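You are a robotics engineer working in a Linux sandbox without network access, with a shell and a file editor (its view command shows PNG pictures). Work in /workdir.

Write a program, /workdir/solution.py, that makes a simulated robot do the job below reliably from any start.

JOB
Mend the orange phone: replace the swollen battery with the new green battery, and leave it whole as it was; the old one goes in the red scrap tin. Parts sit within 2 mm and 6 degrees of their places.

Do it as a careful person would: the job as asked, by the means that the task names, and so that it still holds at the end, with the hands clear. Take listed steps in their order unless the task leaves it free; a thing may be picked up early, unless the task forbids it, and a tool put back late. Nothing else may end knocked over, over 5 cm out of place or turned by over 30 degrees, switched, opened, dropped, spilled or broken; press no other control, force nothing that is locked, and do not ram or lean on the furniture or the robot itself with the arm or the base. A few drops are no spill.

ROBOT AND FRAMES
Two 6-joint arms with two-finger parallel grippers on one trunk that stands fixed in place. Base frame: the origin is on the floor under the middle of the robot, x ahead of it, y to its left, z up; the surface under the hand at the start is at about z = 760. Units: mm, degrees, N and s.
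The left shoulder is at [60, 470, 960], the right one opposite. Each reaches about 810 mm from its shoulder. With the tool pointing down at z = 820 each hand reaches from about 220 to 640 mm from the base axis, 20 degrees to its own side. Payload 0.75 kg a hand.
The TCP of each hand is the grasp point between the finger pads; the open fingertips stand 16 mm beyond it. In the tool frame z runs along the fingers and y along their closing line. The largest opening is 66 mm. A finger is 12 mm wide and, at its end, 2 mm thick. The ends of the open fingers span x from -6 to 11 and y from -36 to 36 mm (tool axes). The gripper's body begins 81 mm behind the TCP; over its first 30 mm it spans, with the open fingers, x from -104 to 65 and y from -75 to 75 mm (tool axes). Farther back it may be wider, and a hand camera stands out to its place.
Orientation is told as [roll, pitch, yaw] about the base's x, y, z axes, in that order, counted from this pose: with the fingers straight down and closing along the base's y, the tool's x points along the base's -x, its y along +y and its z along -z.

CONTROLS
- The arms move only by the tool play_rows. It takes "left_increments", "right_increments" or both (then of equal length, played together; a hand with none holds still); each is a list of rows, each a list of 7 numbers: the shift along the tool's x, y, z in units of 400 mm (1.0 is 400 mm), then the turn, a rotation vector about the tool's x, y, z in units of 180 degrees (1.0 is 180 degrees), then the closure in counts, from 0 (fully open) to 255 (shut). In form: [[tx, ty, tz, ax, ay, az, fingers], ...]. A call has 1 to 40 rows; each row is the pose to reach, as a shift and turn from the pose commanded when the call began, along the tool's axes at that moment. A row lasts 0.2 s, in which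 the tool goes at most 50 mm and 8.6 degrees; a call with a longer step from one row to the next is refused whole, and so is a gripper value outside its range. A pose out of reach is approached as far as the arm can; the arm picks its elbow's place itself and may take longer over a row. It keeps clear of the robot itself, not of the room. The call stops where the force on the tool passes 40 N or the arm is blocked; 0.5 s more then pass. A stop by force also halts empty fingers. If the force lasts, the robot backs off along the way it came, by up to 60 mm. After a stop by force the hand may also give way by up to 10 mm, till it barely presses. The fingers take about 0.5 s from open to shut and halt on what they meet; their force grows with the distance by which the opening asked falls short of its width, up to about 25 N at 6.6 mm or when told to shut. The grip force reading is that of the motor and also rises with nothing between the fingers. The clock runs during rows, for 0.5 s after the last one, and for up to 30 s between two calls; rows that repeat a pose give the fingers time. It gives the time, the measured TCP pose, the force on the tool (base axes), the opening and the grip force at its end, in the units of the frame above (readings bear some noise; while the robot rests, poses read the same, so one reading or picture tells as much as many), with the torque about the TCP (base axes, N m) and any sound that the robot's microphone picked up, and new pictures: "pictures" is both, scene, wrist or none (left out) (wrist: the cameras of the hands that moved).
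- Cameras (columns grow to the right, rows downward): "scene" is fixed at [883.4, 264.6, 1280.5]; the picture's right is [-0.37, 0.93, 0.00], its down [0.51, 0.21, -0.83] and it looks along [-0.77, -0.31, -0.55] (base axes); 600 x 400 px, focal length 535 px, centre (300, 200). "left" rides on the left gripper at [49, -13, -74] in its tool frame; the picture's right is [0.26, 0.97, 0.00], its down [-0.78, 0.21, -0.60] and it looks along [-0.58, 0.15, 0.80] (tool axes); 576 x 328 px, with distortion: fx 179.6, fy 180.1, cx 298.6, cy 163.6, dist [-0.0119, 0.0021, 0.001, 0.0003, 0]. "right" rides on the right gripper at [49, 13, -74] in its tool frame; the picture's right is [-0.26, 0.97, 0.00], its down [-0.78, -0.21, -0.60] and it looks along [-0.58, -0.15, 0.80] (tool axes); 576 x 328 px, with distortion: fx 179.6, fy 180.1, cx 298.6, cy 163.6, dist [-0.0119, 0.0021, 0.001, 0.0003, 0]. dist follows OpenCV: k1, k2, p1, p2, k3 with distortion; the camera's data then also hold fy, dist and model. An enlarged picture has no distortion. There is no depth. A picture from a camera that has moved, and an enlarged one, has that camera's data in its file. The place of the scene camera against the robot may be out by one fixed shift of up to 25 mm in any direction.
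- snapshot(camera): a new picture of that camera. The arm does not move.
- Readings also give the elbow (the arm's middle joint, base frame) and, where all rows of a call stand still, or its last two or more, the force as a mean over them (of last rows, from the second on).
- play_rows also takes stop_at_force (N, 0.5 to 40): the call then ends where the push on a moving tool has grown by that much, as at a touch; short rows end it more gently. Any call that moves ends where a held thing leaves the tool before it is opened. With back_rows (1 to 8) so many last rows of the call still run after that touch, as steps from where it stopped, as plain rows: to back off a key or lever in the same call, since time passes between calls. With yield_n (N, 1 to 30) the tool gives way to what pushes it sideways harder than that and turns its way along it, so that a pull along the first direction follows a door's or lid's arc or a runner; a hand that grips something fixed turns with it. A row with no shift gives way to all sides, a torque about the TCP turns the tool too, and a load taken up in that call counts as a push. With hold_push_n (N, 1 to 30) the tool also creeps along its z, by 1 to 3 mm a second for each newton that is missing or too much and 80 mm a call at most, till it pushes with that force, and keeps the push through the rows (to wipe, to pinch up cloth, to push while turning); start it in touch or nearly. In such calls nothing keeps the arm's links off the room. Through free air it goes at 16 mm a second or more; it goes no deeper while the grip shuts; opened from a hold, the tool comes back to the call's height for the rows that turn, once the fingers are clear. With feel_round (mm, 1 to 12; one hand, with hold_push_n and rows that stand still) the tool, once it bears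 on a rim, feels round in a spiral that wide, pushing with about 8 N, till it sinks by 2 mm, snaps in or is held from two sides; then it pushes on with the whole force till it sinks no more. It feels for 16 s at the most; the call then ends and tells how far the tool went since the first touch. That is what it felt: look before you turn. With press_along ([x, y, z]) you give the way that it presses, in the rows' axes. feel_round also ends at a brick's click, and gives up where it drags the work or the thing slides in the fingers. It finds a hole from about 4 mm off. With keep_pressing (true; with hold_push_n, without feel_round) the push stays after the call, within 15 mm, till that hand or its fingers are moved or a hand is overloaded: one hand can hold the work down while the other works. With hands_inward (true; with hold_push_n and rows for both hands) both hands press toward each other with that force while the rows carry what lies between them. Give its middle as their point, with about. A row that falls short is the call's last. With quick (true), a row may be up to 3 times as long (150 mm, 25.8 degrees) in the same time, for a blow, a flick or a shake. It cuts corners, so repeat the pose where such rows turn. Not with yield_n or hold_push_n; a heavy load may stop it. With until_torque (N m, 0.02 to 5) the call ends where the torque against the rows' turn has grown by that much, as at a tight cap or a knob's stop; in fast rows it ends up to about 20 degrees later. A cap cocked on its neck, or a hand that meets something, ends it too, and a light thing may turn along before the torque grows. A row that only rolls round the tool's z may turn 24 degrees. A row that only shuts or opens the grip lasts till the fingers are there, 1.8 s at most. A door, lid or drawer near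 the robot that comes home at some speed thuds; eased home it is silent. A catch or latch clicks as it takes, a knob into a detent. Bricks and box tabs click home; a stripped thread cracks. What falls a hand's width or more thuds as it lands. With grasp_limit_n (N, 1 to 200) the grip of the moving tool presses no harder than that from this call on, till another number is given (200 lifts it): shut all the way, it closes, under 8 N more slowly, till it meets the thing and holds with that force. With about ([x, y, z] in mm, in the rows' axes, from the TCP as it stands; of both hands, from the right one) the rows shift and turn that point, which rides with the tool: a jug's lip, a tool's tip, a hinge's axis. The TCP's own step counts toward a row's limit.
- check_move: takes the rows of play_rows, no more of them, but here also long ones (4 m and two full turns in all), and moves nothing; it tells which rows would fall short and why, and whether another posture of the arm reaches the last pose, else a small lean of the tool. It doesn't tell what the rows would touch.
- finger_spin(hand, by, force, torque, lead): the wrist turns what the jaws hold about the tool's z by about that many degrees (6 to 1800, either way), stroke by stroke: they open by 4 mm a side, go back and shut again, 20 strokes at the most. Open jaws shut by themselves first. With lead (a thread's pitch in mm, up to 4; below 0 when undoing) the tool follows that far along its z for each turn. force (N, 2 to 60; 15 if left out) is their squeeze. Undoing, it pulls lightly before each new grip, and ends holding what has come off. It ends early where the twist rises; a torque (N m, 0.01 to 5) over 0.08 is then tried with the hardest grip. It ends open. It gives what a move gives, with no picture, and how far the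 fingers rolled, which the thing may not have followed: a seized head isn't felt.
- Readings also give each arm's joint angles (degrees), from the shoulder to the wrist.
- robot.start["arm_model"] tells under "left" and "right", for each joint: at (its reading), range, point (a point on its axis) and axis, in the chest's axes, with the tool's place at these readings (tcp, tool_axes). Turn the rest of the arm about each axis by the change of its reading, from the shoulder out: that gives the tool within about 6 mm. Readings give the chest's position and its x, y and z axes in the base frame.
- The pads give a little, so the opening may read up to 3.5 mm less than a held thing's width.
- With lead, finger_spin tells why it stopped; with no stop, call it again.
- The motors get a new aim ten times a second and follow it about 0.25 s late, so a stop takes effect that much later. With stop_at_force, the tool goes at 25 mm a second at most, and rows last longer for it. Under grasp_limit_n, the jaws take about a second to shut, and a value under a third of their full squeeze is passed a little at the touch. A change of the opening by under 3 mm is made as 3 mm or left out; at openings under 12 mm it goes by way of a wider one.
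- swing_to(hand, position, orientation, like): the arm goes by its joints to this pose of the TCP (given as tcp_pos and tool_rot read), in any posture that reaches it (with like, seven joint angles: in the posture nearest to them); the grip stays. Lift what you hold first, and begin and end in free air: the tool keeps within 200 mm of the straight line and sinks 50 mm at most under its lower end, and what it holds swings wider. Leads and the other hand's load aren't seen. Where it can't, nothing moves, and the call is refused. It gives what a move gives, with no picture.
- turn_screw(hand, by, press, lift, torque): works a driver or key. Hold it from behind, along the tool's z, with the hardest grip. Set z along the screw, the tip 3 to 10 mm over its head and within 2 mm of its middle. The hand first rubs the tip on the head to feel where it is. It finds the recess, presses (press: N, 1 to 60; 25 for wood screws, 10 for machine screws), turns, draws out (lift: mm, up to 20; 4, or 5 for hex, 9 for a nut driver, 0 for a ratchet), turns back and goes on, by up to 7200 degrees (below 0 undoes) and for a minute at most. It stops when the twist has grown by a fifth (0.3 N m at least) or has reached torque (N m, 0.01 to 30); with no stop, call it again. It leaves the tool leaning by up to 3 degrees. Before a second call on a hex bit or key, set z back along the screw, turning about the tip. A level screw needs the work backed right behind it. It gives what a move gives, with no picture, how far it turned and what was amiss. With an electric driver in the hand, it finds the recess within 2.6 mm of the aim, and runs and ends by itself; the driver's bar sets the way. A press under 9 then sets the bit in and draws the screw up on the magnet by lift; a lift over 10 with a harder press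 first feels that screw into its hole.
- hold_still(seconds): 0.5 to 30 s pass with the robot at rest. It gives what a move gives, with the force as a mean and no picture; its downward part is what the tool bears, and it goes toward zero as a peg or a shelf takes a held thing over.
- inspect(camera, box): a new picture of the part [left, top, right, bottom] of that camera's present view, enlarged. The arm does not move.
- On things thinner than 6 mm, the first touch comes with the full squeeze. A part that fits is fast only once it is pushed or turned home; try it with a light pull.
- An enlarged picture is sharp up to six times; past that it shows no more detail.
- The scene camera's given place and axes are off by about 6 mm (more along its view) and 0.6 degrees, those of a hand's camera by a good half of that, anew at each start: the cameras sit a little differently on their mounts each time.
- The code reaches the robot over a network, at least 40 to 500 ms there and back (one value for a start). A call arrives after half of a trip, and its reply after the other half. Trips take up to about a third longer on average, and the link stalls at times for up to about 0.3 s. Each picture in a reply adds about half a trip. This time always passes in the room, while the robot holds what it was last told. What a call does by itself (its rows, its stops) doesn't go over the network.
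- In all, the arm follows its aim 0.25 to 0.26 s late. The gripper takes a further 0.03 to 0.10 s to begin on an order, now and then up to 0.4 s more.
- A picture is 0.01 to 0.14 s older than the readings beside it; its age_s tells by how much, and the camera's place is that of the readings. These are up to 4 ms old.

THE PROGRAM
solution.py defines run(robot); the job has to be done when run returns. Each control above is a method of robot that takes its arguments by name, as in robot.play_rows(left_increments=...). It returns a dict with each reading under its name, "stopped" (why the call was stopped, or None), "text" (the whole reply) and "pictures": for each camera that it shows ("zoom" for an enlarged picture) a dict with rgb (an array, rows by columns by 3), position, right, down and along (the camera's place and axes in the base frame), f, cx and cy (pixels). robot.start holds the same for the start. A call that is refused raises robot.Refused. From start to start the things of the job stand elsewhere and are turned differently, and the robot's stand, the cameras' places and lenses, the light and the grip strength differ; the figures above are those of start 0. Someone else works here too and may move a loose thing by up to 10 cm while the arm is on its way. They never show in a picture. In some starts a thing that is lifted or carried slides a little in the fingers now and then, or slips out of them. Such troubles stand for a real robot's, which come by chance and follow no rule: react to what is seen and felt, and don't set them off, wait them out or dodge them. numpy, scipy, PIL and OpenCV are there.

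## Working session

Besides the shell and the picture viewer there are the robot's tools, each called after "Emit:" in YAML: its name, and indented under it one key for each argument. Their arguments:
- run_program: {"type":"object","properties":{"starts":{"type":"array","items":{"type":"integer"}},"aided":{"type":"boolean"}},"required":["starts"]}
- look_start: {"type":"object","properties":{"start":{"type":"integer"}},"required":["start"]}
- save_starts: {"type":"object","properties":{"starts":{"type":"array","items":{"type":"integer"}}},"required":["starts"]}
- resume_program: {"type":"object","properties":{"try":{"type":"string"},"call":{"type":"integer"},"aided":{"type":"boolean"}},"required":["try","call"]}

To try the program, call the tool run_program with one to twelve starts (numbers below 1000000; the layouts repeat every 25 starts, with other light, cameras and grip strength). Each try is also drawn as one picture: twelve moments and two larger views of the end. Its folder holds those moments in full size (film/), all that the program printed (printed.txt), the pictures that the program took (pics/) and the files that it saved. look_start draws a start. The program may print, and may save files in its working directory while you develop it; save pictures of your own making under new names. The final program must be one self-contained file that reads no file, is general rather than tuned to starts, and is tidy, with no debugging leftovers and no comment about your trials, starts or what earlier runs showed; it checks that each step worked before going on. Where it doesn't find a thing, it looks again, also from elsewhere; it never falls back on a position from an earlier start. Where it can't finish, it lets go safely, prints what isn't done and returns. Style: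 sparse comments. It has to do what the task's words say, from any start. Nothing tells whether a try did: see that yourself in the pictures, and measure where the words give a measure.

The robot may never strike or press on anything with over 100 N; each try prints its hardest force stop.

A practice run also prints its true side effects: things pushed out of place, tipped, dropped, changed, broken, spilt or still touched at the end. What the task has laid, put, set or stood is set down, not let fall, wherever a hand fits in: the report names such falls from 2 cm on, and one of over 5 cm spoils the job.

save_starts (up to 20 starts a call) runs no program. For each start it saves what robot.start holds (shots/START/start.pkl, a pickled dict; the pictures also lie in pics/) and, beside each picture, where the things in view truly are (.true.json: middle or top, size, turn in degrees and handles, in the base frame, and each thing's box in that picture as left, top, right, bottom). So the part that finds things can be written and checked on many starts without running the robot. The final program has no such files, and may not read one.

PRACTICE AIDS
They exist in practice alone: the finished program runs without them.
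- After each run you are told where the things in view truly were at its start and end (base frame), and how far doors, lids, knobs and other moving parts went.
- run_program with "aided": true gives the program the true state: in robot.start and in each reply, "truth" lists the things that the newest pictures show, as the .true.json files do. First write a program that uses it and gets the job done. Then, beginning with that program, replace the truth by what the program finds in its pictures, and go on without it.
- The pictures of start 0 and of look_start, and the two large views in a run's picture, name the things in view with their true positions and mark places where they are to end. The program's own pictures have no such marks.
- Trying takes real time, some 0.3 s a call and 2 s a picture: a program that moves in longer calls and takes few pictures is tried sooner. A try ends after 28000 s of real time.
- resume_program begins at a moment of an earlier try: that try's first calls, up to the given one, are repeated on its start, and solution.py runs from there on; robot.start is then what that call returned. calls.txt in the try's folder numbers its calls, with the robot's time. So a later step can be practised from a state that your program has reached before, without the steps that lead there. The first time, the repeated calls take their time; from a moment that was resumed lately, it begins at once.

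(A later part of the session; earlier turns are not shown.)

Emit:
run_program:
  starts: [266,267,268,269,270,271,272,273,274,275,276,277]

```text
start 266: the program ran to its end; ended at 388 s after 320 calls; force stops 0; side effects: none; picture: runs/110_start266/film.png
truly, at the start (base frame, mm): orange phone middle [467.0, 67.0, 767.0], turned -94.0 degrees; new green battery middle [444.0, -80.0, 779.0], turned -80.0 degrees; orange battery door middle [452.0, 68.0, 772.0], turned -94.0 degrees; red scrap tin top [519.0, 204.0, 764.0], turned 116.0 degrees; battery rest middle [444.0, -80.0, 768.0], turned -80.0 degrees; red scrap tin middle [519.0, 204.0, 771.0], turned 116.0 degrees; flat screwdriver middle [712.0, -74.0, 765.0], turned 4.0 degrees; star screwdriver middle [712.0, -102.0, 765.0], turned 1.0 degrees; cross-head screwdriver middle [712.0, -130.0, 765.0], turned -2.0 degrees; scrap tray middle [710.0, 210.0, 775.0], turned -87.0 degrees; scrap circuit board middle [710.0, 211.0, 765.0], turned -87.0 degrees; scrap circuit board middle [707.0, 267.0, 765.0], turned -87.0 degrees; scrap circuit board middle [713.0, 155.0, 765.0], turned -87.0 degrees
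truly, at the end (base frame, mm): orange phone middle [470.0, 64.0, 767.0], turned -94.0 degrees; orange battery door middle [454.0, 65.0, 772.0], turned -93.0 degrees; swollen battery middle [522.0, 201.0, 767.0], turned 176.0 degrees; red scrap tin top [520.0, 203.0, 764.0], turned 116.0 degrees; red scrap tin middle [520.0, 203.0, 771.0], turned 116.0 degrees; battery rest middle [444.0, -80.0, 768.0], turned -80.0 degrees
truly, parts that move: kitchen scale tare button slides from 0 (shut) to 2 (open) mm: -0 at the start, -0 to -0 on the way, -0 at the end
Done.

start 267: the program ran to its end; ended at 472 s after 380 calls; force stops 0; side effects: none; picture: runs/110_start267/film.png
truly, at the start (base frame, mm): orange phone middle [372.0, 79.0, 767.0], turned -100.0 degrees; new green battery middle [433.0, -54.0, 779.0], turned -62.0 degrees; orange battery door middle [357.0, 82.0, 772.0], turned -100.0 degrees; red scrap tin top [379.0, 195.0, 764.0], turned -78.0 degrees; battery rest middle [433.0, -54.0, 768.0], turned -62.0 degrees; red scrap tin middle [379.0, 195.0, 771.0], turned -78.0 degrees; scrap circuit board middle [607.0, 267.0, 765.0], turned -87.0 degrees; scrap tray middle [610.0, 210.0, 775.0], turned -87.0 degrees; scrap circuit board middle [610.0, 211.0, 765.0], turned -87.0 degrees; scrap circuit board middle [613.0, 155.0, 765.0], turned -87.0 degrees; flat screwdriver middle [612.0, -74.0, 765.0], turned 4.0 degrees; star screwdriver middle [612.0, -102.0, 765.0], turned 1.0 degrees; cross-head screwdriver middle [612.0, -130.0, 765.0], turned -2.0 degrees; plastic pry tool middle [610.0, -35.0, 762.0], turned 2.0 degrees; cleaning brush middle [620.0, -195.0, 768.0], turned 0.0 degrees; kitchen scale tare button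 middle [764.0, 145.0, 779.0], slid to -0.0 (shut 0.0, open 2.0)
truly, at the end (base frame, mm): orange phone middle [372.0, 76.0, 767.0], turned -100.0 degrees; orange battery door middle [357.0, 79.0, 772.0], turned -100.0 degrees; swollen battery middle [379.0, 195.0, 767.0], turned 102.0 degrees; red scrap tin top [379.0, 195.0, 764.0], turned -78.0 degrees; red scrap tin middle [379.0, 195.0, 771.0], turned -78.0 degrees; battery rest middle [433.0, -54.0, 768.0], turned -62.0 degrees; cleaning brush middle [620.0, -195.0, 768.0], turned 0.0 degrees; cross-head screwdriver middle [612.0, -130.0, 765.0], turned -2.0 degrees; scrap circuit board middle [607.0, 267.0, 765.0], turned -87.0 degrees; black test lead plug middle [595.0, -474.0, 797.0], turned -90.0 degrees; star screwdriver middle [612.0, -102.0, 765.0], turned 1.0 degrees; scrap tray middle [610.0, 210.0, 775.0], turned -87.0 degrees; scrap circuit board middle [610.0, 211.0, 765.0], turned -87.0 degrees; small steel dish middle [650.0, -275.0, 774.0], turned -90.0 degrees; red test lead plug middle [595.0, -506.0, 797.0], turned -90.0 degrees; flat screwdriver middle [612.0, -74.0, 765.0], turned 4.0 degrees
truly, parts that move: kitchen scale tare button slides from 0 (shut) to 2 (open) mm: -0 at the start, -0 to -0 on the way, -0 at the end
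Trouble: stopped in row 6 (left hand): the held thing left the tool; the commanded pose is now the measured one
Trouble: stopped in row 5 (left hand): the held thing left the tool; the commanded pose is now the measured one
Trouble: stopped in row 9 (left hand): the held thing left the tool; the commanded pose is now the measured one
Done.

start 268: the program ran to its end; ended at 397 s after 314 calls; force stops 0; side effects: none; picture: runs/110_start268/film.png
truly, at the start (base frame, mm): orange phone middle [418.0, 41.0, 767.0], turned -95.0 degrees; new green battery middle [375.0, -51.0, 779.0], turned -112.0 degrees; orange battery door middle [403.0, 42.0, 772.0], turned -95.0 degrees; red scrap tin top [432.0, 188.0, 764.0], turned 138.0 degrees; battery rest middle [375.0, -51.0, 768.0], turned -112.0 degrees; red scrap tin middle [432.0, 188.0, 771.0], turned 138.0 degrees; flat screwdriver middle [612.0, -74.0, 765.0], turned 4.0 degrees; star screwdriver middle [612.0, -102.0, 765.0], turned 1.0 degrees; cross-head screwdriver middle [612.0, -130.0, 765.0], turned -2.0 degrees; plastic pry tool middle [610.0, -35.0, 762.0], turned 2.0 degrees; cleaning brush middle [620.0, -195.0, 768.0], turned 0.0 degrees; scrap tray middle [610.0, 210.0, 775.0], turned -87.0 degrees; scrap circuit board middle [610.0, 211.0, 765.0], turned -87.0 degrees; scrap circuit board middle [613.0, 155.0, 765.0], turned -87.0 degrees; scrap circuit board middle [607.0, 267.0, 765.0], turned -87.0 degrees
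truly, at the end (base frame, mm): orange phone middle [420.0, 39.0, 767.0], turned -95.0 degrees; orange battery door middle [405.0, 40.0, 772.0], turned -95.0 degrees; swollen battery middle [433.0, 189.0, 767.0], turned 108.0 degrees; red scrap tin top [432.0, 188.0, 764.0], turned 138.0 degrees; red scrap tin middle [432.0, 188.0, 771.0], turned 138.0 degrees; battery rest middle [375.0, -51.0, 768.0], turned -112.0 degrees; scrap circuit board middle [607.0, 267.0, 765.0], turned -87.0 degrees; scrap tray middle [610.0, 210.0, 775.0], turned -87.0 degrees; cleaning brush middle [620.0, -195.0, 768.0], turned 0.0 degrees; scrap circuit board middle [610.0, 211.0, 765.0], turned -87.0 degrees; cross-head screwdriver middle [612.0, -130.0, 765.0], turned -2.0 degrees; star screwdriver middle [612.0, -102.0, 765.0], turned 1.0 degrees; scrap circuit board middle [613.0, 155.0, 765.0], turned -87.0 degrees; black test lead plug middle [595.0, -474.0, 797.0], turned -90.0 degrees; small steel dish middle [650.0, -275.0, 774.0], turned -90.0 degrees; flat screwdriver middle [612.0, -74.0, 765.0], turned 4.0 degrees
truly, parts that move: kitchen scale tare button slides from 0 (shut) to 2 (open) mm: -0 at the start, -0 to -0 on the way, -0 at the end; multimeter dial turns from 0 (shut) to 100 (open) degrees: 0 at the start, 0 to 0 on the way, 0 at the end
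Trouble: the door lies elsewhere
Done.

start 269: the program ran to its end; ended at 439 s after 333 calls; force stops 0; side effects: none; picture: runs/110_start269/film.png
truly, at the start (base frame, mm): orange phone middle [437.0, 65.0, 767.0], turned -109.0 degrees; new green battery middle [431.0, -64.0, 779.0], turned -97.0 degrees; orange battery door middle [423.0, 70.0, 772.0], turned -109.0 degrees; red scrap tin top [424.0, 198.0, 764.0], turned -81.0 degrees; red scrap tin middle [424.0, 198.0, 771.0], turned -81.0 degrees; battery rest middle [431.0, -64.0, 768.0], turned -97.0 degrees; scrap tray middle [610.0, 210.0, 775.0], turned -87.0 degrees; scrap circuit board middle [610.0, 211.0, 765.0], turned -87.0 degrees; scrap circuit board middle [613.0, 155.0, 765.0], turned -87.0 degrees; star screwdriver middle [612.0, -102.0, 765.0], turned 1.0 degrees; flat screwdriver middle [612.0, -74.0, 765.0], turned 4.0 degrees; scrap circuit board middle [607.0, 267.0, 765.0], turned -87.0 degrees; cross-head screwdriver middle [612.0, -130.0, 765.0], turned -2.0 degrees
truly, at the end (base frame, mm): orange phone middle [438.0, 63.0, 767.0], turned -109.0 degrees; orange battery door middle [424.0, 68.0, 772.0], turned -109.0 degrees; swollen battery middle [425.0, 197.0, 767.0], turned 99.0 degrees; red scrap tin top [424.0, 198.0, 764.0], turned -81.0 degrees; red scrap tin middle [424.0, 198.0, 771.0], turned -81.0 degrees; battery rest middle [431.0, -64.0, 768.0], turned -97.0 degrees; cross-head screwdriver middle [612.0, -130.0, 765.0], turned -2.0 degrees; scrap tray middle [610.0, 210.0, 775.0], turned -87.0 degrees; scrap circuit board middle [610.0, 211.0, 765.0], turned -87.0 degrees; scrap circuit board middle [607.0, 267.0, 765.0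], turned -87.0 degrees; cleaning brush middle [620.0, -195.0, 768.0], turned 0.0 degrees; star screwdriver middle [612.0, -102.0, 765.0], turned 1.0 degrees; scrap circuit board middle [613.0, 155.0, 765.0], turned -87.0 degrees; flat screwdriver middle [612.0, -74.0, 765.0], turned 4.0 degrees; small steel dish middle [650.0, -275.0, 774.0], turned -90.0 degrees; plastic pry tool middle [610.0, -35.0, 762.0], turned 2.0 degrees
truly, parts that move: kitchen scale tare button slides from 0 (shut) to 2 (open) mm: -0 at the start, -0 to -0 on the way, -0 at the end
Trouble: the left hand cannot reach there
Done.

start 270: the program ran to its end; ended at 401 s after 281 calls; force stops 0; side effects: none; picture: runs/110_start270/film.png
truly, at the start (base frame, mm): orange phone middle [355.0, 20.0, 767.0], turned -85.0 degrees; new green battery middle [418.0, -71.0, 779.0], turned -119.0 degrees; orange battery door middle [340.0, 19.0, 772.0], turned -85.0 degrees; red scrap tin top [395.0, 124.0, 764.0], turned -169.0 degrees; red scrap tin middle [395.0, 124.0, 771.0], turned -169.0 degrees; battery rest middle [418.0, -71.0, 768.0], turned -119.0 degrees; scrap tray middle [610.0, 210.0, 775.0], turned -87.0 degrees; scrap circuit board middle [610.0, 211.0, 765.0], turned -87.0 degrees; scrap circuit board middle [607.0, 267.0, 765.0], turned -87.0 degrees; scrap circuit board middle [613.0, 155.0, 765.0], turned -87.0 degrees; cross-head screwdriver middle [612.0, -130.0, 765.0], turned -2.0 degrees; star screwdriver middle [612.0, -102.0, 765.0], turned 1.0 degrees; flat screwdriver middle [612.0, -74.0, 765.0], turned 4.0 degrees; cleaning brush middle [620.0, -195.0, 768.0], turned 0.0 degrees; plastic pry tool middle [610.0, -35.0, 762.0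], turned 2.0 degrees
truly, at the end (base frame, mm): orange phone middle [357.0, 20.0, 767.0], turned -85.0 degrees; orange battery door middle [341.0, 18.0, 772.0], turned -85.0 degrees; swollen battery middle [396.0, 123.0, 767.0], turned 102.0 degrees; red scrap tin top [395.0, 124.0, 764.0], turned -169.0 degrees; red scrap tin middle [395.0, 124.0, 771.0], turned -169.0 degrees; battery rest middle [418.0, -71.0, 768.0], turned -119.0 degrees; scrap circuit board middle [607.0, 267.0, 765.0], turned -87.0 degrees; scrap tray middle [610.0, 210.0, 775.0], turned -87.0 degrees; scrap circuit board middle [610.0, 211.0, 765.0], turned -87.0 degrees; cleaning brush middle [620.0, -195.0, 768.0], turned 0.0 degrees; cross-head screwdriver middle [612.0, -130.0, 765.0], turned -2.0 degrees; scrap circuit board middle [613.0, 155.0, 765.0], turned -87.0 degrees; black test lead plug middle [595.0, -474.0, 797.0], turned -90.0 degrees; small steel dish middle [650.0, -275.0, 774.0], turned -90.0 degrees; flat screwdriver middle [612.0, -74.0, 765.0], turned 4.0 degrees; red test lead plug middle [595.0, -506.0, 797.0], turned -90.0 degrees
truly, parts that move: kitchen scale tare button slides from 0 (shut) to 2 (open) mm: -0 at the start, -0 to -0 on the way, -0 at the end
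Done.

start 271: the program ran to its end; ended at 338 s after 282 calls; force stops 0; side effects: none; picture: runs/110_start271/film.png
truly, at the start (base frame, mm): orange phone middle [339.0, 81.0, 767.0], turned -77.0 degrees; new green battery middle [319.0, -72.0, 779.0], turned -94.0 degrees; orange battery door middle [324.0, 78.0, 772.0], turned -77.0 degrees; red scrap tin top [461.0, 185.0, 764.0], turned -89.0 degrees; battery rest middle [319.0, -72.0, 768.0], turned -94.0 degrees; red scrap tin middle [461.0, 185.0, 771.0], turned -89.0 degrees; star screwdriver middle [612.0, -102.0, 765.0], turned 1.0 degrees; flat screwdriver middle [612.0, -74.0, 765.0], turned 4.0 degrees; cross-head screwdriver middle [612.0, -130.0, 765.0], turned -2.0 degrees; plastic pry tool middle [610.0, -35.0, 762.0], turned 2.0 degrees; cleaning brush middle [620.0, -195.0, 768.0], turned 0.0 degrees; scrap circuit board middle [607.0, 267.0, 765.0], turned -87.0 degrees; scrap tray middle [610.0, 210.0, 775.0], turned -87.0 degrees; scrap circuit board middle [610.0, 211.0, 765.0], turned -87.0 degrees; scrap circuit board middle [613.0, 155.0, 765.0], turned -87.0 degrees; small steel dish middle [650.0, -275.0, 774.0], turned -90.0 degrees
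truly, at the end (base frame, mm): orange phone middle [338.0, 82.0, 767.0], turned -77.0 degrees; orange battery door middle [323.0, 79.0, 771.0], turned -76.0 degrees; swollen battery middle [462.0, 185.0, 767.0], turned 121.0 degrees; red scrap tin top [462.0, 185.0, 764.0], turned -89.0 degrees; battery rest middle [319.0, -72.0, 768.0], turned -94.0 degrees; red scrap tin middle [462.0, 185.0, 771.0], turned -89.0 degrees; scrap tray middle [610.0, 210.0, 775.0], turned -87.0 degrees; scrap circuit board middle [610.0, 211.0, 765.0], turned -87.0 degrees; scrap circuit board middle [607.0, 267.0, 765.0], turned -87.0 degrees; scrap circuit board middle [613.0, 155.0, 765.0], turned -87.0 degrees; cleaning brush middle [620.0, -195.0, 768.0], turned 0.0 degrees; cross-head screwdriver middle [612.0, -130.0, 765.0], turned -2.0 degrees; black test lead plug middle [595.0, -474.0, 797.0], turned -90.0 degrees; star screwdriver middle [612.0, -102.0, 765.0], turned 1.0 degrees; small steel dish middle [650.0, -275.0, 774.0], turned -90.0 degrees; flat screwdriver middle [612.0, -74.0, 765.0], turned 4.0 degrees
truly, parts that move: kitchen scale tare button slides from 0 (shut) to 2 (open) mm: -0 at the start, -0 to -0 on the way, -0 at the end
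Done.

start 272: the program ran to its end; ended at 425 s after 304 calls; force stops 0; side effects: none; picture: runs/110_start272/film.png
truly, at the start (base frame, mm): orange phone middle [314.0, 23.0, 767.0], turned -89.0 degrees; new green battery middle [426.0, -74.0, 779.0], turned -91.0 degrees; orange battery door middle [299.0, 22.0, 772.0], turned -89.0 degrees; red scrap tin top [324.0, 136.0, 764.0], turned 31.0 degrees; red scrap tin middle [324.0, 136.0, 771.0], turned 31.0 degrees; battery rest middle [426.0, -74.0, 768.0], turned -91.0 degrees; scrap circuit board middle [563.0, 155.0, 765.0], turned -87.0 degrees; scrap tray middle [560.0, 210.0, 775.0], turned -87.0 degrees; scrap circuit board middle [560.0, 211.0, 765.0], turned -87.0 degrees; scrap circuit board middle [557.0, 267.0, 765.0], turned -87.0 degrees; cross-head screwdriver middle [562.0, -130.0, 765.0], turned -2.0 degrees; star screwdriver middle [562.0, -102.0, 765.0], turned 1.0 degrees; flat screwdriver middle [562.0, -74.0, 765.0], turned 4.0 degrees; plastic pry tool middle [560.0, -35.0, 762.0], turned 2.0 degrees; cleaning brush middle [570.0, -195.0, 768.0], turned 0.0 degrees
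truly, at the end (base frame, mm): orange phone middle [315.0, 23.0, 767.0], turned -89.0 degrees; orange battery door middle [299.0, 23.0, 771.0], turned -88.0 degrees; swollen battery middle [324.0, 134.0, 767.0], turned 122.0 degrees; red scrap tin top [324.0, 136.0, 764.0], turned 31.0 degrees; red scrap tin middle [324.0, 136.0, 771.0], turned 31.0 degrees; battery rest middle [426.0, -74.0, 768.0], turned -91.0 degrees; scrap circuit board middle [557.0, 267.0, 765.0], turned -87.0 degrees; cleaning brush middle [570.0, -195.0, 768.0], turned 0.0 degrees; scrap tray middle [560.0, 210.0, 775.0], turned -87.0 degrees; scrap circuit board middle [560.0, 211.0, 765.0], turned -87.0 degrees; cross-head screwdriver middle [562.0, -130.0, 765.0], turned -2.0 degrees; black test lead plug middle [545.0, -474.0, 797.0], turned -90.0 degrees; small steel dish middle [600.0, -275.0, 774.0], turned -90.0 degrees; scrap circuit board middle [563.0, 155.0, 765.0], turned -87.0 degrees; flat screwdriver middle [562.0, -74.0, 765.0], turned 4.0 degrees; black test lead middle [610.0, -382.0, 765.0]
truly, parts that move: kitchen scale tare button slides from 0 (shut) to 2 (open) mm: -0 at the start, -0 to -0 on the way, -0 at the end
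Done.

start 273: the program ran to its end; ended at 682 s after 439 calls; force stops 0; side effects: none; picture: runs/110_start273/film.png
truly, at the start (base frame, mm): orange phone middle [454.0, 95.0, 767.0], turned -79.0 degrees; new green battery middle [479.0, -75.0, 779.0], turned -75.0 degrees; orange battery door middle [439.0, 92.0, 772.0], turned -79.0 degrees; red scrap tin top [456.0, 226.0, 764.0], turned -96.0 degrees; red scrap tin middle [456.0, 226.0, 771.0], turned -96.0 degrees; battery rest middle [479.0, -75.0, 768.0], turned -75.0 degrees
truly, at the end (base frame, mm): orange phone middle [455.0, 93.0, 767.0], turned -78.0 degrees; orange battery door middle [440.0, 90.0, 772.0], turned -78.0 degrees; swollen battery middle [456.0, 226.0, 767.0], turned 114.0 degrees; red scrap tin top [456.0, 226.0, 764.0], turned -96.0 degrees; red scrap tin middle [456.0, 226.0, 771.0], turned -96.0 degrees; battery rest middle [479.0, -75.0, 768.0], turned -75.0 degrees
truly, parts that move: kitchen scale tare button slides from 0 (shut) to 2 (open) mm: -0 at the start, -0 to -0 on the way, -0 at the end
Trouble: stopped in row 6 (left hand): the held thing left the tool; the commanded pose is now the measured one
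Trouble: stopped in row 5 (left hand): the held thing left the tool; the commanded pose is now the measured one
Trouble: stopped in row 7 (left hand): the held thing left the tool; the commanded pose is now the measured one
Done.

start 274: the program ran to its end; ended at 392 s after 326 calls; force stops 0; side effects: none; picture: runs/110_start274/film.png
truly, at the start (base frame, mm): orange phone middle [350.0, -36.0, 767.0], turned -90.0 degrees; new green battery middle [488.0, 155.0, 779.0], turned -86.0 degrees; orange battery door middle [335.0, -36.0, 772.0], turned -90.0 degrees; red scrap tin top [361.0, 151.0, 764.0], turned -170.0 degrees; red scrap tin middle [361.0, 151.0, 771.0], turned -170.0 degrees; battery rest middle [488.0, 155.0, 768.0], turned -86.0 degrees; cross-head screwdriver middle [612.0, -30.0, 765.0], turned -2.0 degrees; cleaning brush middle [620.0, -95.0, 768.0], turned 0.0 degrees; star screwdriver middle [612.0, -2.0, 765.0], turned 1.0 degrees; flat screwdriver middle [612.0, 26.0, 765.0], turned 4.0 degrees; small steel dish middle [650.0, -175.0, 774.0], turned -90.0 degrees; black test lead plug middle [595.0, -374.0, 797.0], turned -90.0 degrees; plastic pry tool middle [610.0, 65.0, 762.0], turned 2.0 degrees; scrap circuit board middle [613.0, 255.0, 765.0], turned -87.0 degrees; black test lead middle [660.0, -282.0, 765.0]; scrap tray middle [610.0, 310.0, 775.0], turned -87.0 degrees
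truly, at the end (base frame, mm): orange phone middle [348.0, -43.0, 767.0], turned -90.0 degrees; new green battery middle [338.0, -43.0, 769.0], turned -90.0 degrees; orange battery door middle [333.0, -43.0, 772.0], turned -90.0 degrees; swollen battery middle [364.0, 149.0, 767.0], turned 100.0 degrees; red scrap tin top [361.0, 151.0, 764.0], turned -170.0 degrees; red scrap tin middle [361.0, 151.0, 771.0], turned -170.0 degrees; battery rest middle [488.0, 155.0, 768.0], turned -86.0 degrees; black test lead plug middle [595.0, -374.0, 797.0], turned -90.0 degrees; red test lead plug middle [595.0, -406.0, 797.0], turned -90.0 degrees; scrap tray middle [610.0, 310.0, 775.0], turned -87.0 degrees; scrap circuit board middle [610.0, 311.0, 765.0], turned -87.0 degrees; scrap circuit board middle [613.0, 255.0, 765.0], turned -87.0 degrees; scrap circuit board middle [607.0, 367.0, 765.0], turned -87.0 degrees; multimeter dial middle [648.0, -390.0, 794.0], turned to 0.0 degrees (shut 0.0, open 100.0); cleaning brush middle [620.0, -95.0, 768.0], turned 0.0 degrees; black test lead middle [660.0, -282.0, 765.0]
truly, parts that move: multimeter dial turns from 0 (shut) to 100 (open) degrees: 0 at the start, 0 to 0 on the way, 0 at the end; kitchen scale tare button slides from 0 (shut) to 2 (open) mm: -0 at the start, -0 to -0 on the way, -0 at the end
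Trouble: the door lies elsewhere
Done.

start 275: the program ran to its end; ended at 385 s after 266 calls; force stops 0; side effects: none; picture: runs/110_start275/film.png
truly, at the start (base frame, mm): orange phone middle [422.0, 54.0, 767.0], turned -109.0 degrees; new green battery middle [419.0, -75.0, 779.0], turned -59.0 degrees; orange battery door middle [408.0, 59.0, 772.0], turned -109.0 degrees; red scrap tin top [437.0, 191.0, 764.0], turned -97.0 degrees; battery rest middle [419.0, -75.0, 768.0], turned -59.0 degrees; red scrap tin middle [437.0, 191.0, 771.0], turned -97.0 degrees; star screwdriver middle [612.0, -102.0, 765.0], turned 1.0 degrees; flat screwdriver middle [612.0, -74.0, 765.0], turned 4.0 degrees; cross-head screwdriver middle [612.0, -130.0, 765.0], turned -2.0 degrees; plastic pry tool middle [610.0, -35.0, 762.0], turned 2.0 degrees; cleaning brush middle [620.0, -195.0, 768.0], turned 0.0 degrees; scrap tray middle [610.0, 210.0, 775.0], turned -87.0 degrees; scrap circuit board middle [613.0, 155.0, 765.0], turned -87.0 degrees; scrap circuit board middle [610.0, 211.0, 765.0], turned -87.0 degrees; scrap circuit board middle [607.0, 267.0, 765.0], turned -87.0 degrees; small steel dish middle [650.0, -275.0, 774.0], turned -90.0 degrees
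truly, at the end (base frame, mm): orange phone middle [423.0, 54.0, 767.0], turned -109.0 degrees; orange battery door middle [408.0, 59.0, 772.0], turned -109.0 degrees; swollen battery middle [435.0, 190.0, 767.0], turned 113.0 degrees; red scrap tin top [437.0, 191.0, 764.0], turned -97.0 degrees; red scrap tin middle [437.0, 191.0, 771.0], turned -97.0 degrees; battery rest middle [419.0, -75.0, 768.0], turned -59.0 degrees; cleaning brush middle [620.0, -195.0, 768.0], turned 0.0 degrees; cross-head screwdriver middle [612.0, -130.0, 765.0], turned -2.0 degrees; star screwdriver middle [612.0, -102.0, 765.0], turned 1.0 degrees; scrap tray middle [610.0, 210.0, 775.0], turned -87.0 degrees; small steel dish middle [650.0, -275.0, 774.0], turned -90.0 degrees; scrap circuit board middle [610.0, 211.0, 765.0], turned -87.0 degrees; scrap circuit board middle [607.0, 267.0, 765.0], turned -87.0 degrees; flat screwdriver middle [612.0, -74.0, 765.0], turned 4.0 degrees; scrap circuit board middle [613.0, 155.0, 765.0], turned -87.0 degrees; lid middle [780.0, -275.0, 878.0], turned -90.0 degrees
truly, parts that move: kitchen scale tare button slides from 0 (shut) to 2 (open) mm: -0 at the start, -0 to -0 on the way, -0 at the end
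Done.

start 276: the program ran to its end; ended at 437 s after 294 calls; force stops 0; side effects: none; picture: runs/110_start276/film.png
truly, at the start (base frame, mm): orange phone middle [401.0, 52.0, 767.0], turned -93.0 degrees; new green battery middle [378.0, -91.0, 779.0], turned -107.0 degrees; orange battery door middle [386.0, 52.0, 772.0], turned -93.0 degrees; red scrap tin top [416.0, 177.0, 764.0], turned 42.0 degrees; battery rest middle [378.0, -91.0, 768.0], turned -107.0 degrees; red scrap tin middle [416.0, 177.0, 771.0], turned 42.0 degrees; flat screwdriver middle [662.0, -74.0, 765.0], turned 4.0 degrees; star screwdriver middle [662.0, -102.0, 765.0], turned 1.0 degrees; cross-head screwdriver middle [662.0, -130.0, 765.0], turned -2.0 degrees; plastic pry tool middle [660.0, -35.0, 762.0], turned 2.0 degrees; cleaning brush middle [670.0, -195.0, 768.0], turned 0.0 degrees; scrap circuit board middle [663.0, 155.0, 765.0], turned -87.0 degrees; scrap tray middle [660.0, 210.0, 775.0], turned -87.0 degrees; scrap circuit board middle [660.0, 211.0, 765.0], turned -87.0 degrees; scrap circuit board middle [657.0, 267.0, 765.0], turned -87.0 degrees
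truly, at the end (base frame, mm): orange phone middle [402.0, 53.0, 767.0], turned -93.0 degrees; orange battery door middle [387.0, 54.0, 772.0], turned -93.0 degrees; swollen battery middle [415.0, 176.0, 767.0], turned 103.0 degrees; red scrap tin top [416.0, 177.0, 764.0], turned 42.0 degrees; red scrap tin middle [416.0, 177.0, 771.0], turned 42.0 degrees; battery rest middle [378.0, -91.0, 768.0], turned -107.0 degrees; scrap tray middle [660.0, 210.0, 775.0], turned -87.0 degrees; scrap circuit board middle [660.0, 211.0, 765.0], turned -87.0 degrees; cleaning brush middle [670.0, -195.0, 768.0], turned 0.0 degrees; scrap circuit board middle [663.0, 155.0, 765.0], turned -87.0 degrees; cross-head screwdriver middle [662.0, -130.0, 765.0], turned -2.0 degrees; star screwdriver middle [662.0, -102.0, 765.0], turned 1.0 degrees; flat screwdriver middle [662.0, -74.0, 765.0], turned 4.0 degrees
truly, parts that move: kitchen scale tare button slides from 0 (shut) to 2 (open) mm: -0 at the start, -0 to -0 on the way, -0 at the end
Done.

start 277: the program ran to its end; ended at 423 s after 303 calls; force stops 0; side effects: none; picture: runs/110_start277/film.png
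truly, at the start (base frame, mm): orange phone middle [379.0, 154.0, 767.0], turned -57.0 degrees; new green battery middle [327.0, 46.0, 779.0], turned -109.0 degrees; orange battery door middle [367.0, 146.0, 772.0], turned -57.0 degrees; red scrap tin top [391.0, 320.0, 764.0], turned -116.0 degrees; battery rest middle [327.0, 46.0, 768.0], turned -109.0 degrees; red scrap tin middle [391.0, 320.0, 771.0], turned -116.0 degrees; flat screwdriver middle [612.0, 26.0, 765.0], turned 4.0 degrees; star screwdriver middle [612.0, -2.0, 765.0], turned 1.0 degrees; cross-head screwdriver middle [612.0, -30.0, 765.0], turned -2.0 degrees; plastic pry tool middle [610.0, 65.0, 762.0], turned 2.0 degrees; cleaning brush middle [620.0, -95.0, 768.0], turned 0.0 degrees; scrap circuit board middle [607.0, 367.0, 765.0], turned -87.0 degrees; scrap tray middle [610.0, 310.0, 775.0], turned -87.0 degrees; scrap circuit board middle [610.0, 311.0, 765.0], turned -87.0 degrees; scrap circuit board middle [613.0, 255.0, 765.0], turned -87.0 degrees; small steel dish middle [650.0, -175.0, 774.0], turned -90.0 degrees
truly, at the end (base frame, mm): orange phone middle [382.0, 155.0, 767.0], turned -57.0 degrees; orange battery door middle [370.0, 147.0, 772.0], turned -57.0 degrees; swollen battery middle [390.0, 321.0, 767.0], turned 95.0 degrees; red scrap tin top [391.0, 320.0, 764.0], turned -116.0 degrees; red scrap tin middle [391.0, 320.0, 771.0], turned -116.0 degrees; battery rest middle [327.0, 46.0, 768.0], turned -109.0 degrees; scrap tray middle [610.0, 310.0, 775.0], turned -87.0 degrees; scrap circuit board middle [610.0, 311.0, 765.0], turned -87.0 degrees; scrap circuit board middle [613.0, 255.0, 765.0], turned -87.0 degrees; black test lead plug middle [595.0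, -374.0, 797.0], turned -90.0 degrees; scrap circuit board middle [607.0, 367.0, 765.0], turned -87.0 degrees; cleaning brush middle [620.0, -95.0, 768.0], turned 0.0 degrees; red test lead plug middle [595.0, -406.0, 797.0], turned -90.0 degrees; small steel dish middle [650.0, -175.0, 774.0], turned -90.0 degrees; star screwdriver middle [612.0, -2.0, 765.0], turned 1.0 degrees; black test lead middle [660.0, -282.0, 765.0]
truly, parts that move: multimeter dial turns from 0 (shut) to 100 (open) degrees: 0 at the start, 0 to 0 on the way, 0 at the end
Trouble: the door is not where it was
Done.
```

```bash
cd /workdir && cat /tmp/ends.py; python3 /tmp/ends.py 110; ls -la pics/ends.png; ls runs/110_start273; cat runs/110_start273/printed.txt
```

```text
import glob,sys,cv2,numpy as np
tiles=[]
for d in sorted(glob.glob(f'runs/{sys.argv[1]}_*')):
    P=sorted(glob.glob(d+'/pics/*.png'))
    before=[a for a,b in zip(P,P[1:]) if 'zoom' in a and 'scene' in b]
    def green(p):
        im=cv2.imread(p).astype(int); return (im[...,1]-im[...,2]>15).mean()
    g=[p for p in before if green(p)>0.01]
    for p in (g[-1] if g else before[-1],[p for p in P if 'zoom' in p][-1]):
        im=cv2.resize(cv2.imread(p),(384,219),interpolation=cv2.INTER_AREA)
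        cv2.putText(im,d.split('start')[1]+' #'+p.split('/')[-1][:3],(4,16),0,0.55,(255,255,0),2)
        tiles.append(im)
while len(tiles)%4: tiles.append(tiles[0]*0)
cv2.imwrite('pics/ends.png',np.vstack([np.hstack(tiles[i:i+4]) for i in range(0,len(tiles),4)]))
-rw-r--r-- 1 agent agent 2653806 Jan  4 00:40 pics/ends.png
calls.txt
film
film.png
pics
printed.txt
solution.py
Trouble: stopped in row 6 (left hand): the held thing left the tool; the commanded pose is now the measured one
Trouble: stopped in row 5 (left hand): the held thing left the tool; the commanded pose is now the measured one
Trouble: stopped in row 7 (left hand): the held thing left the tool; the commanded pose is now the measured one
Done.
```

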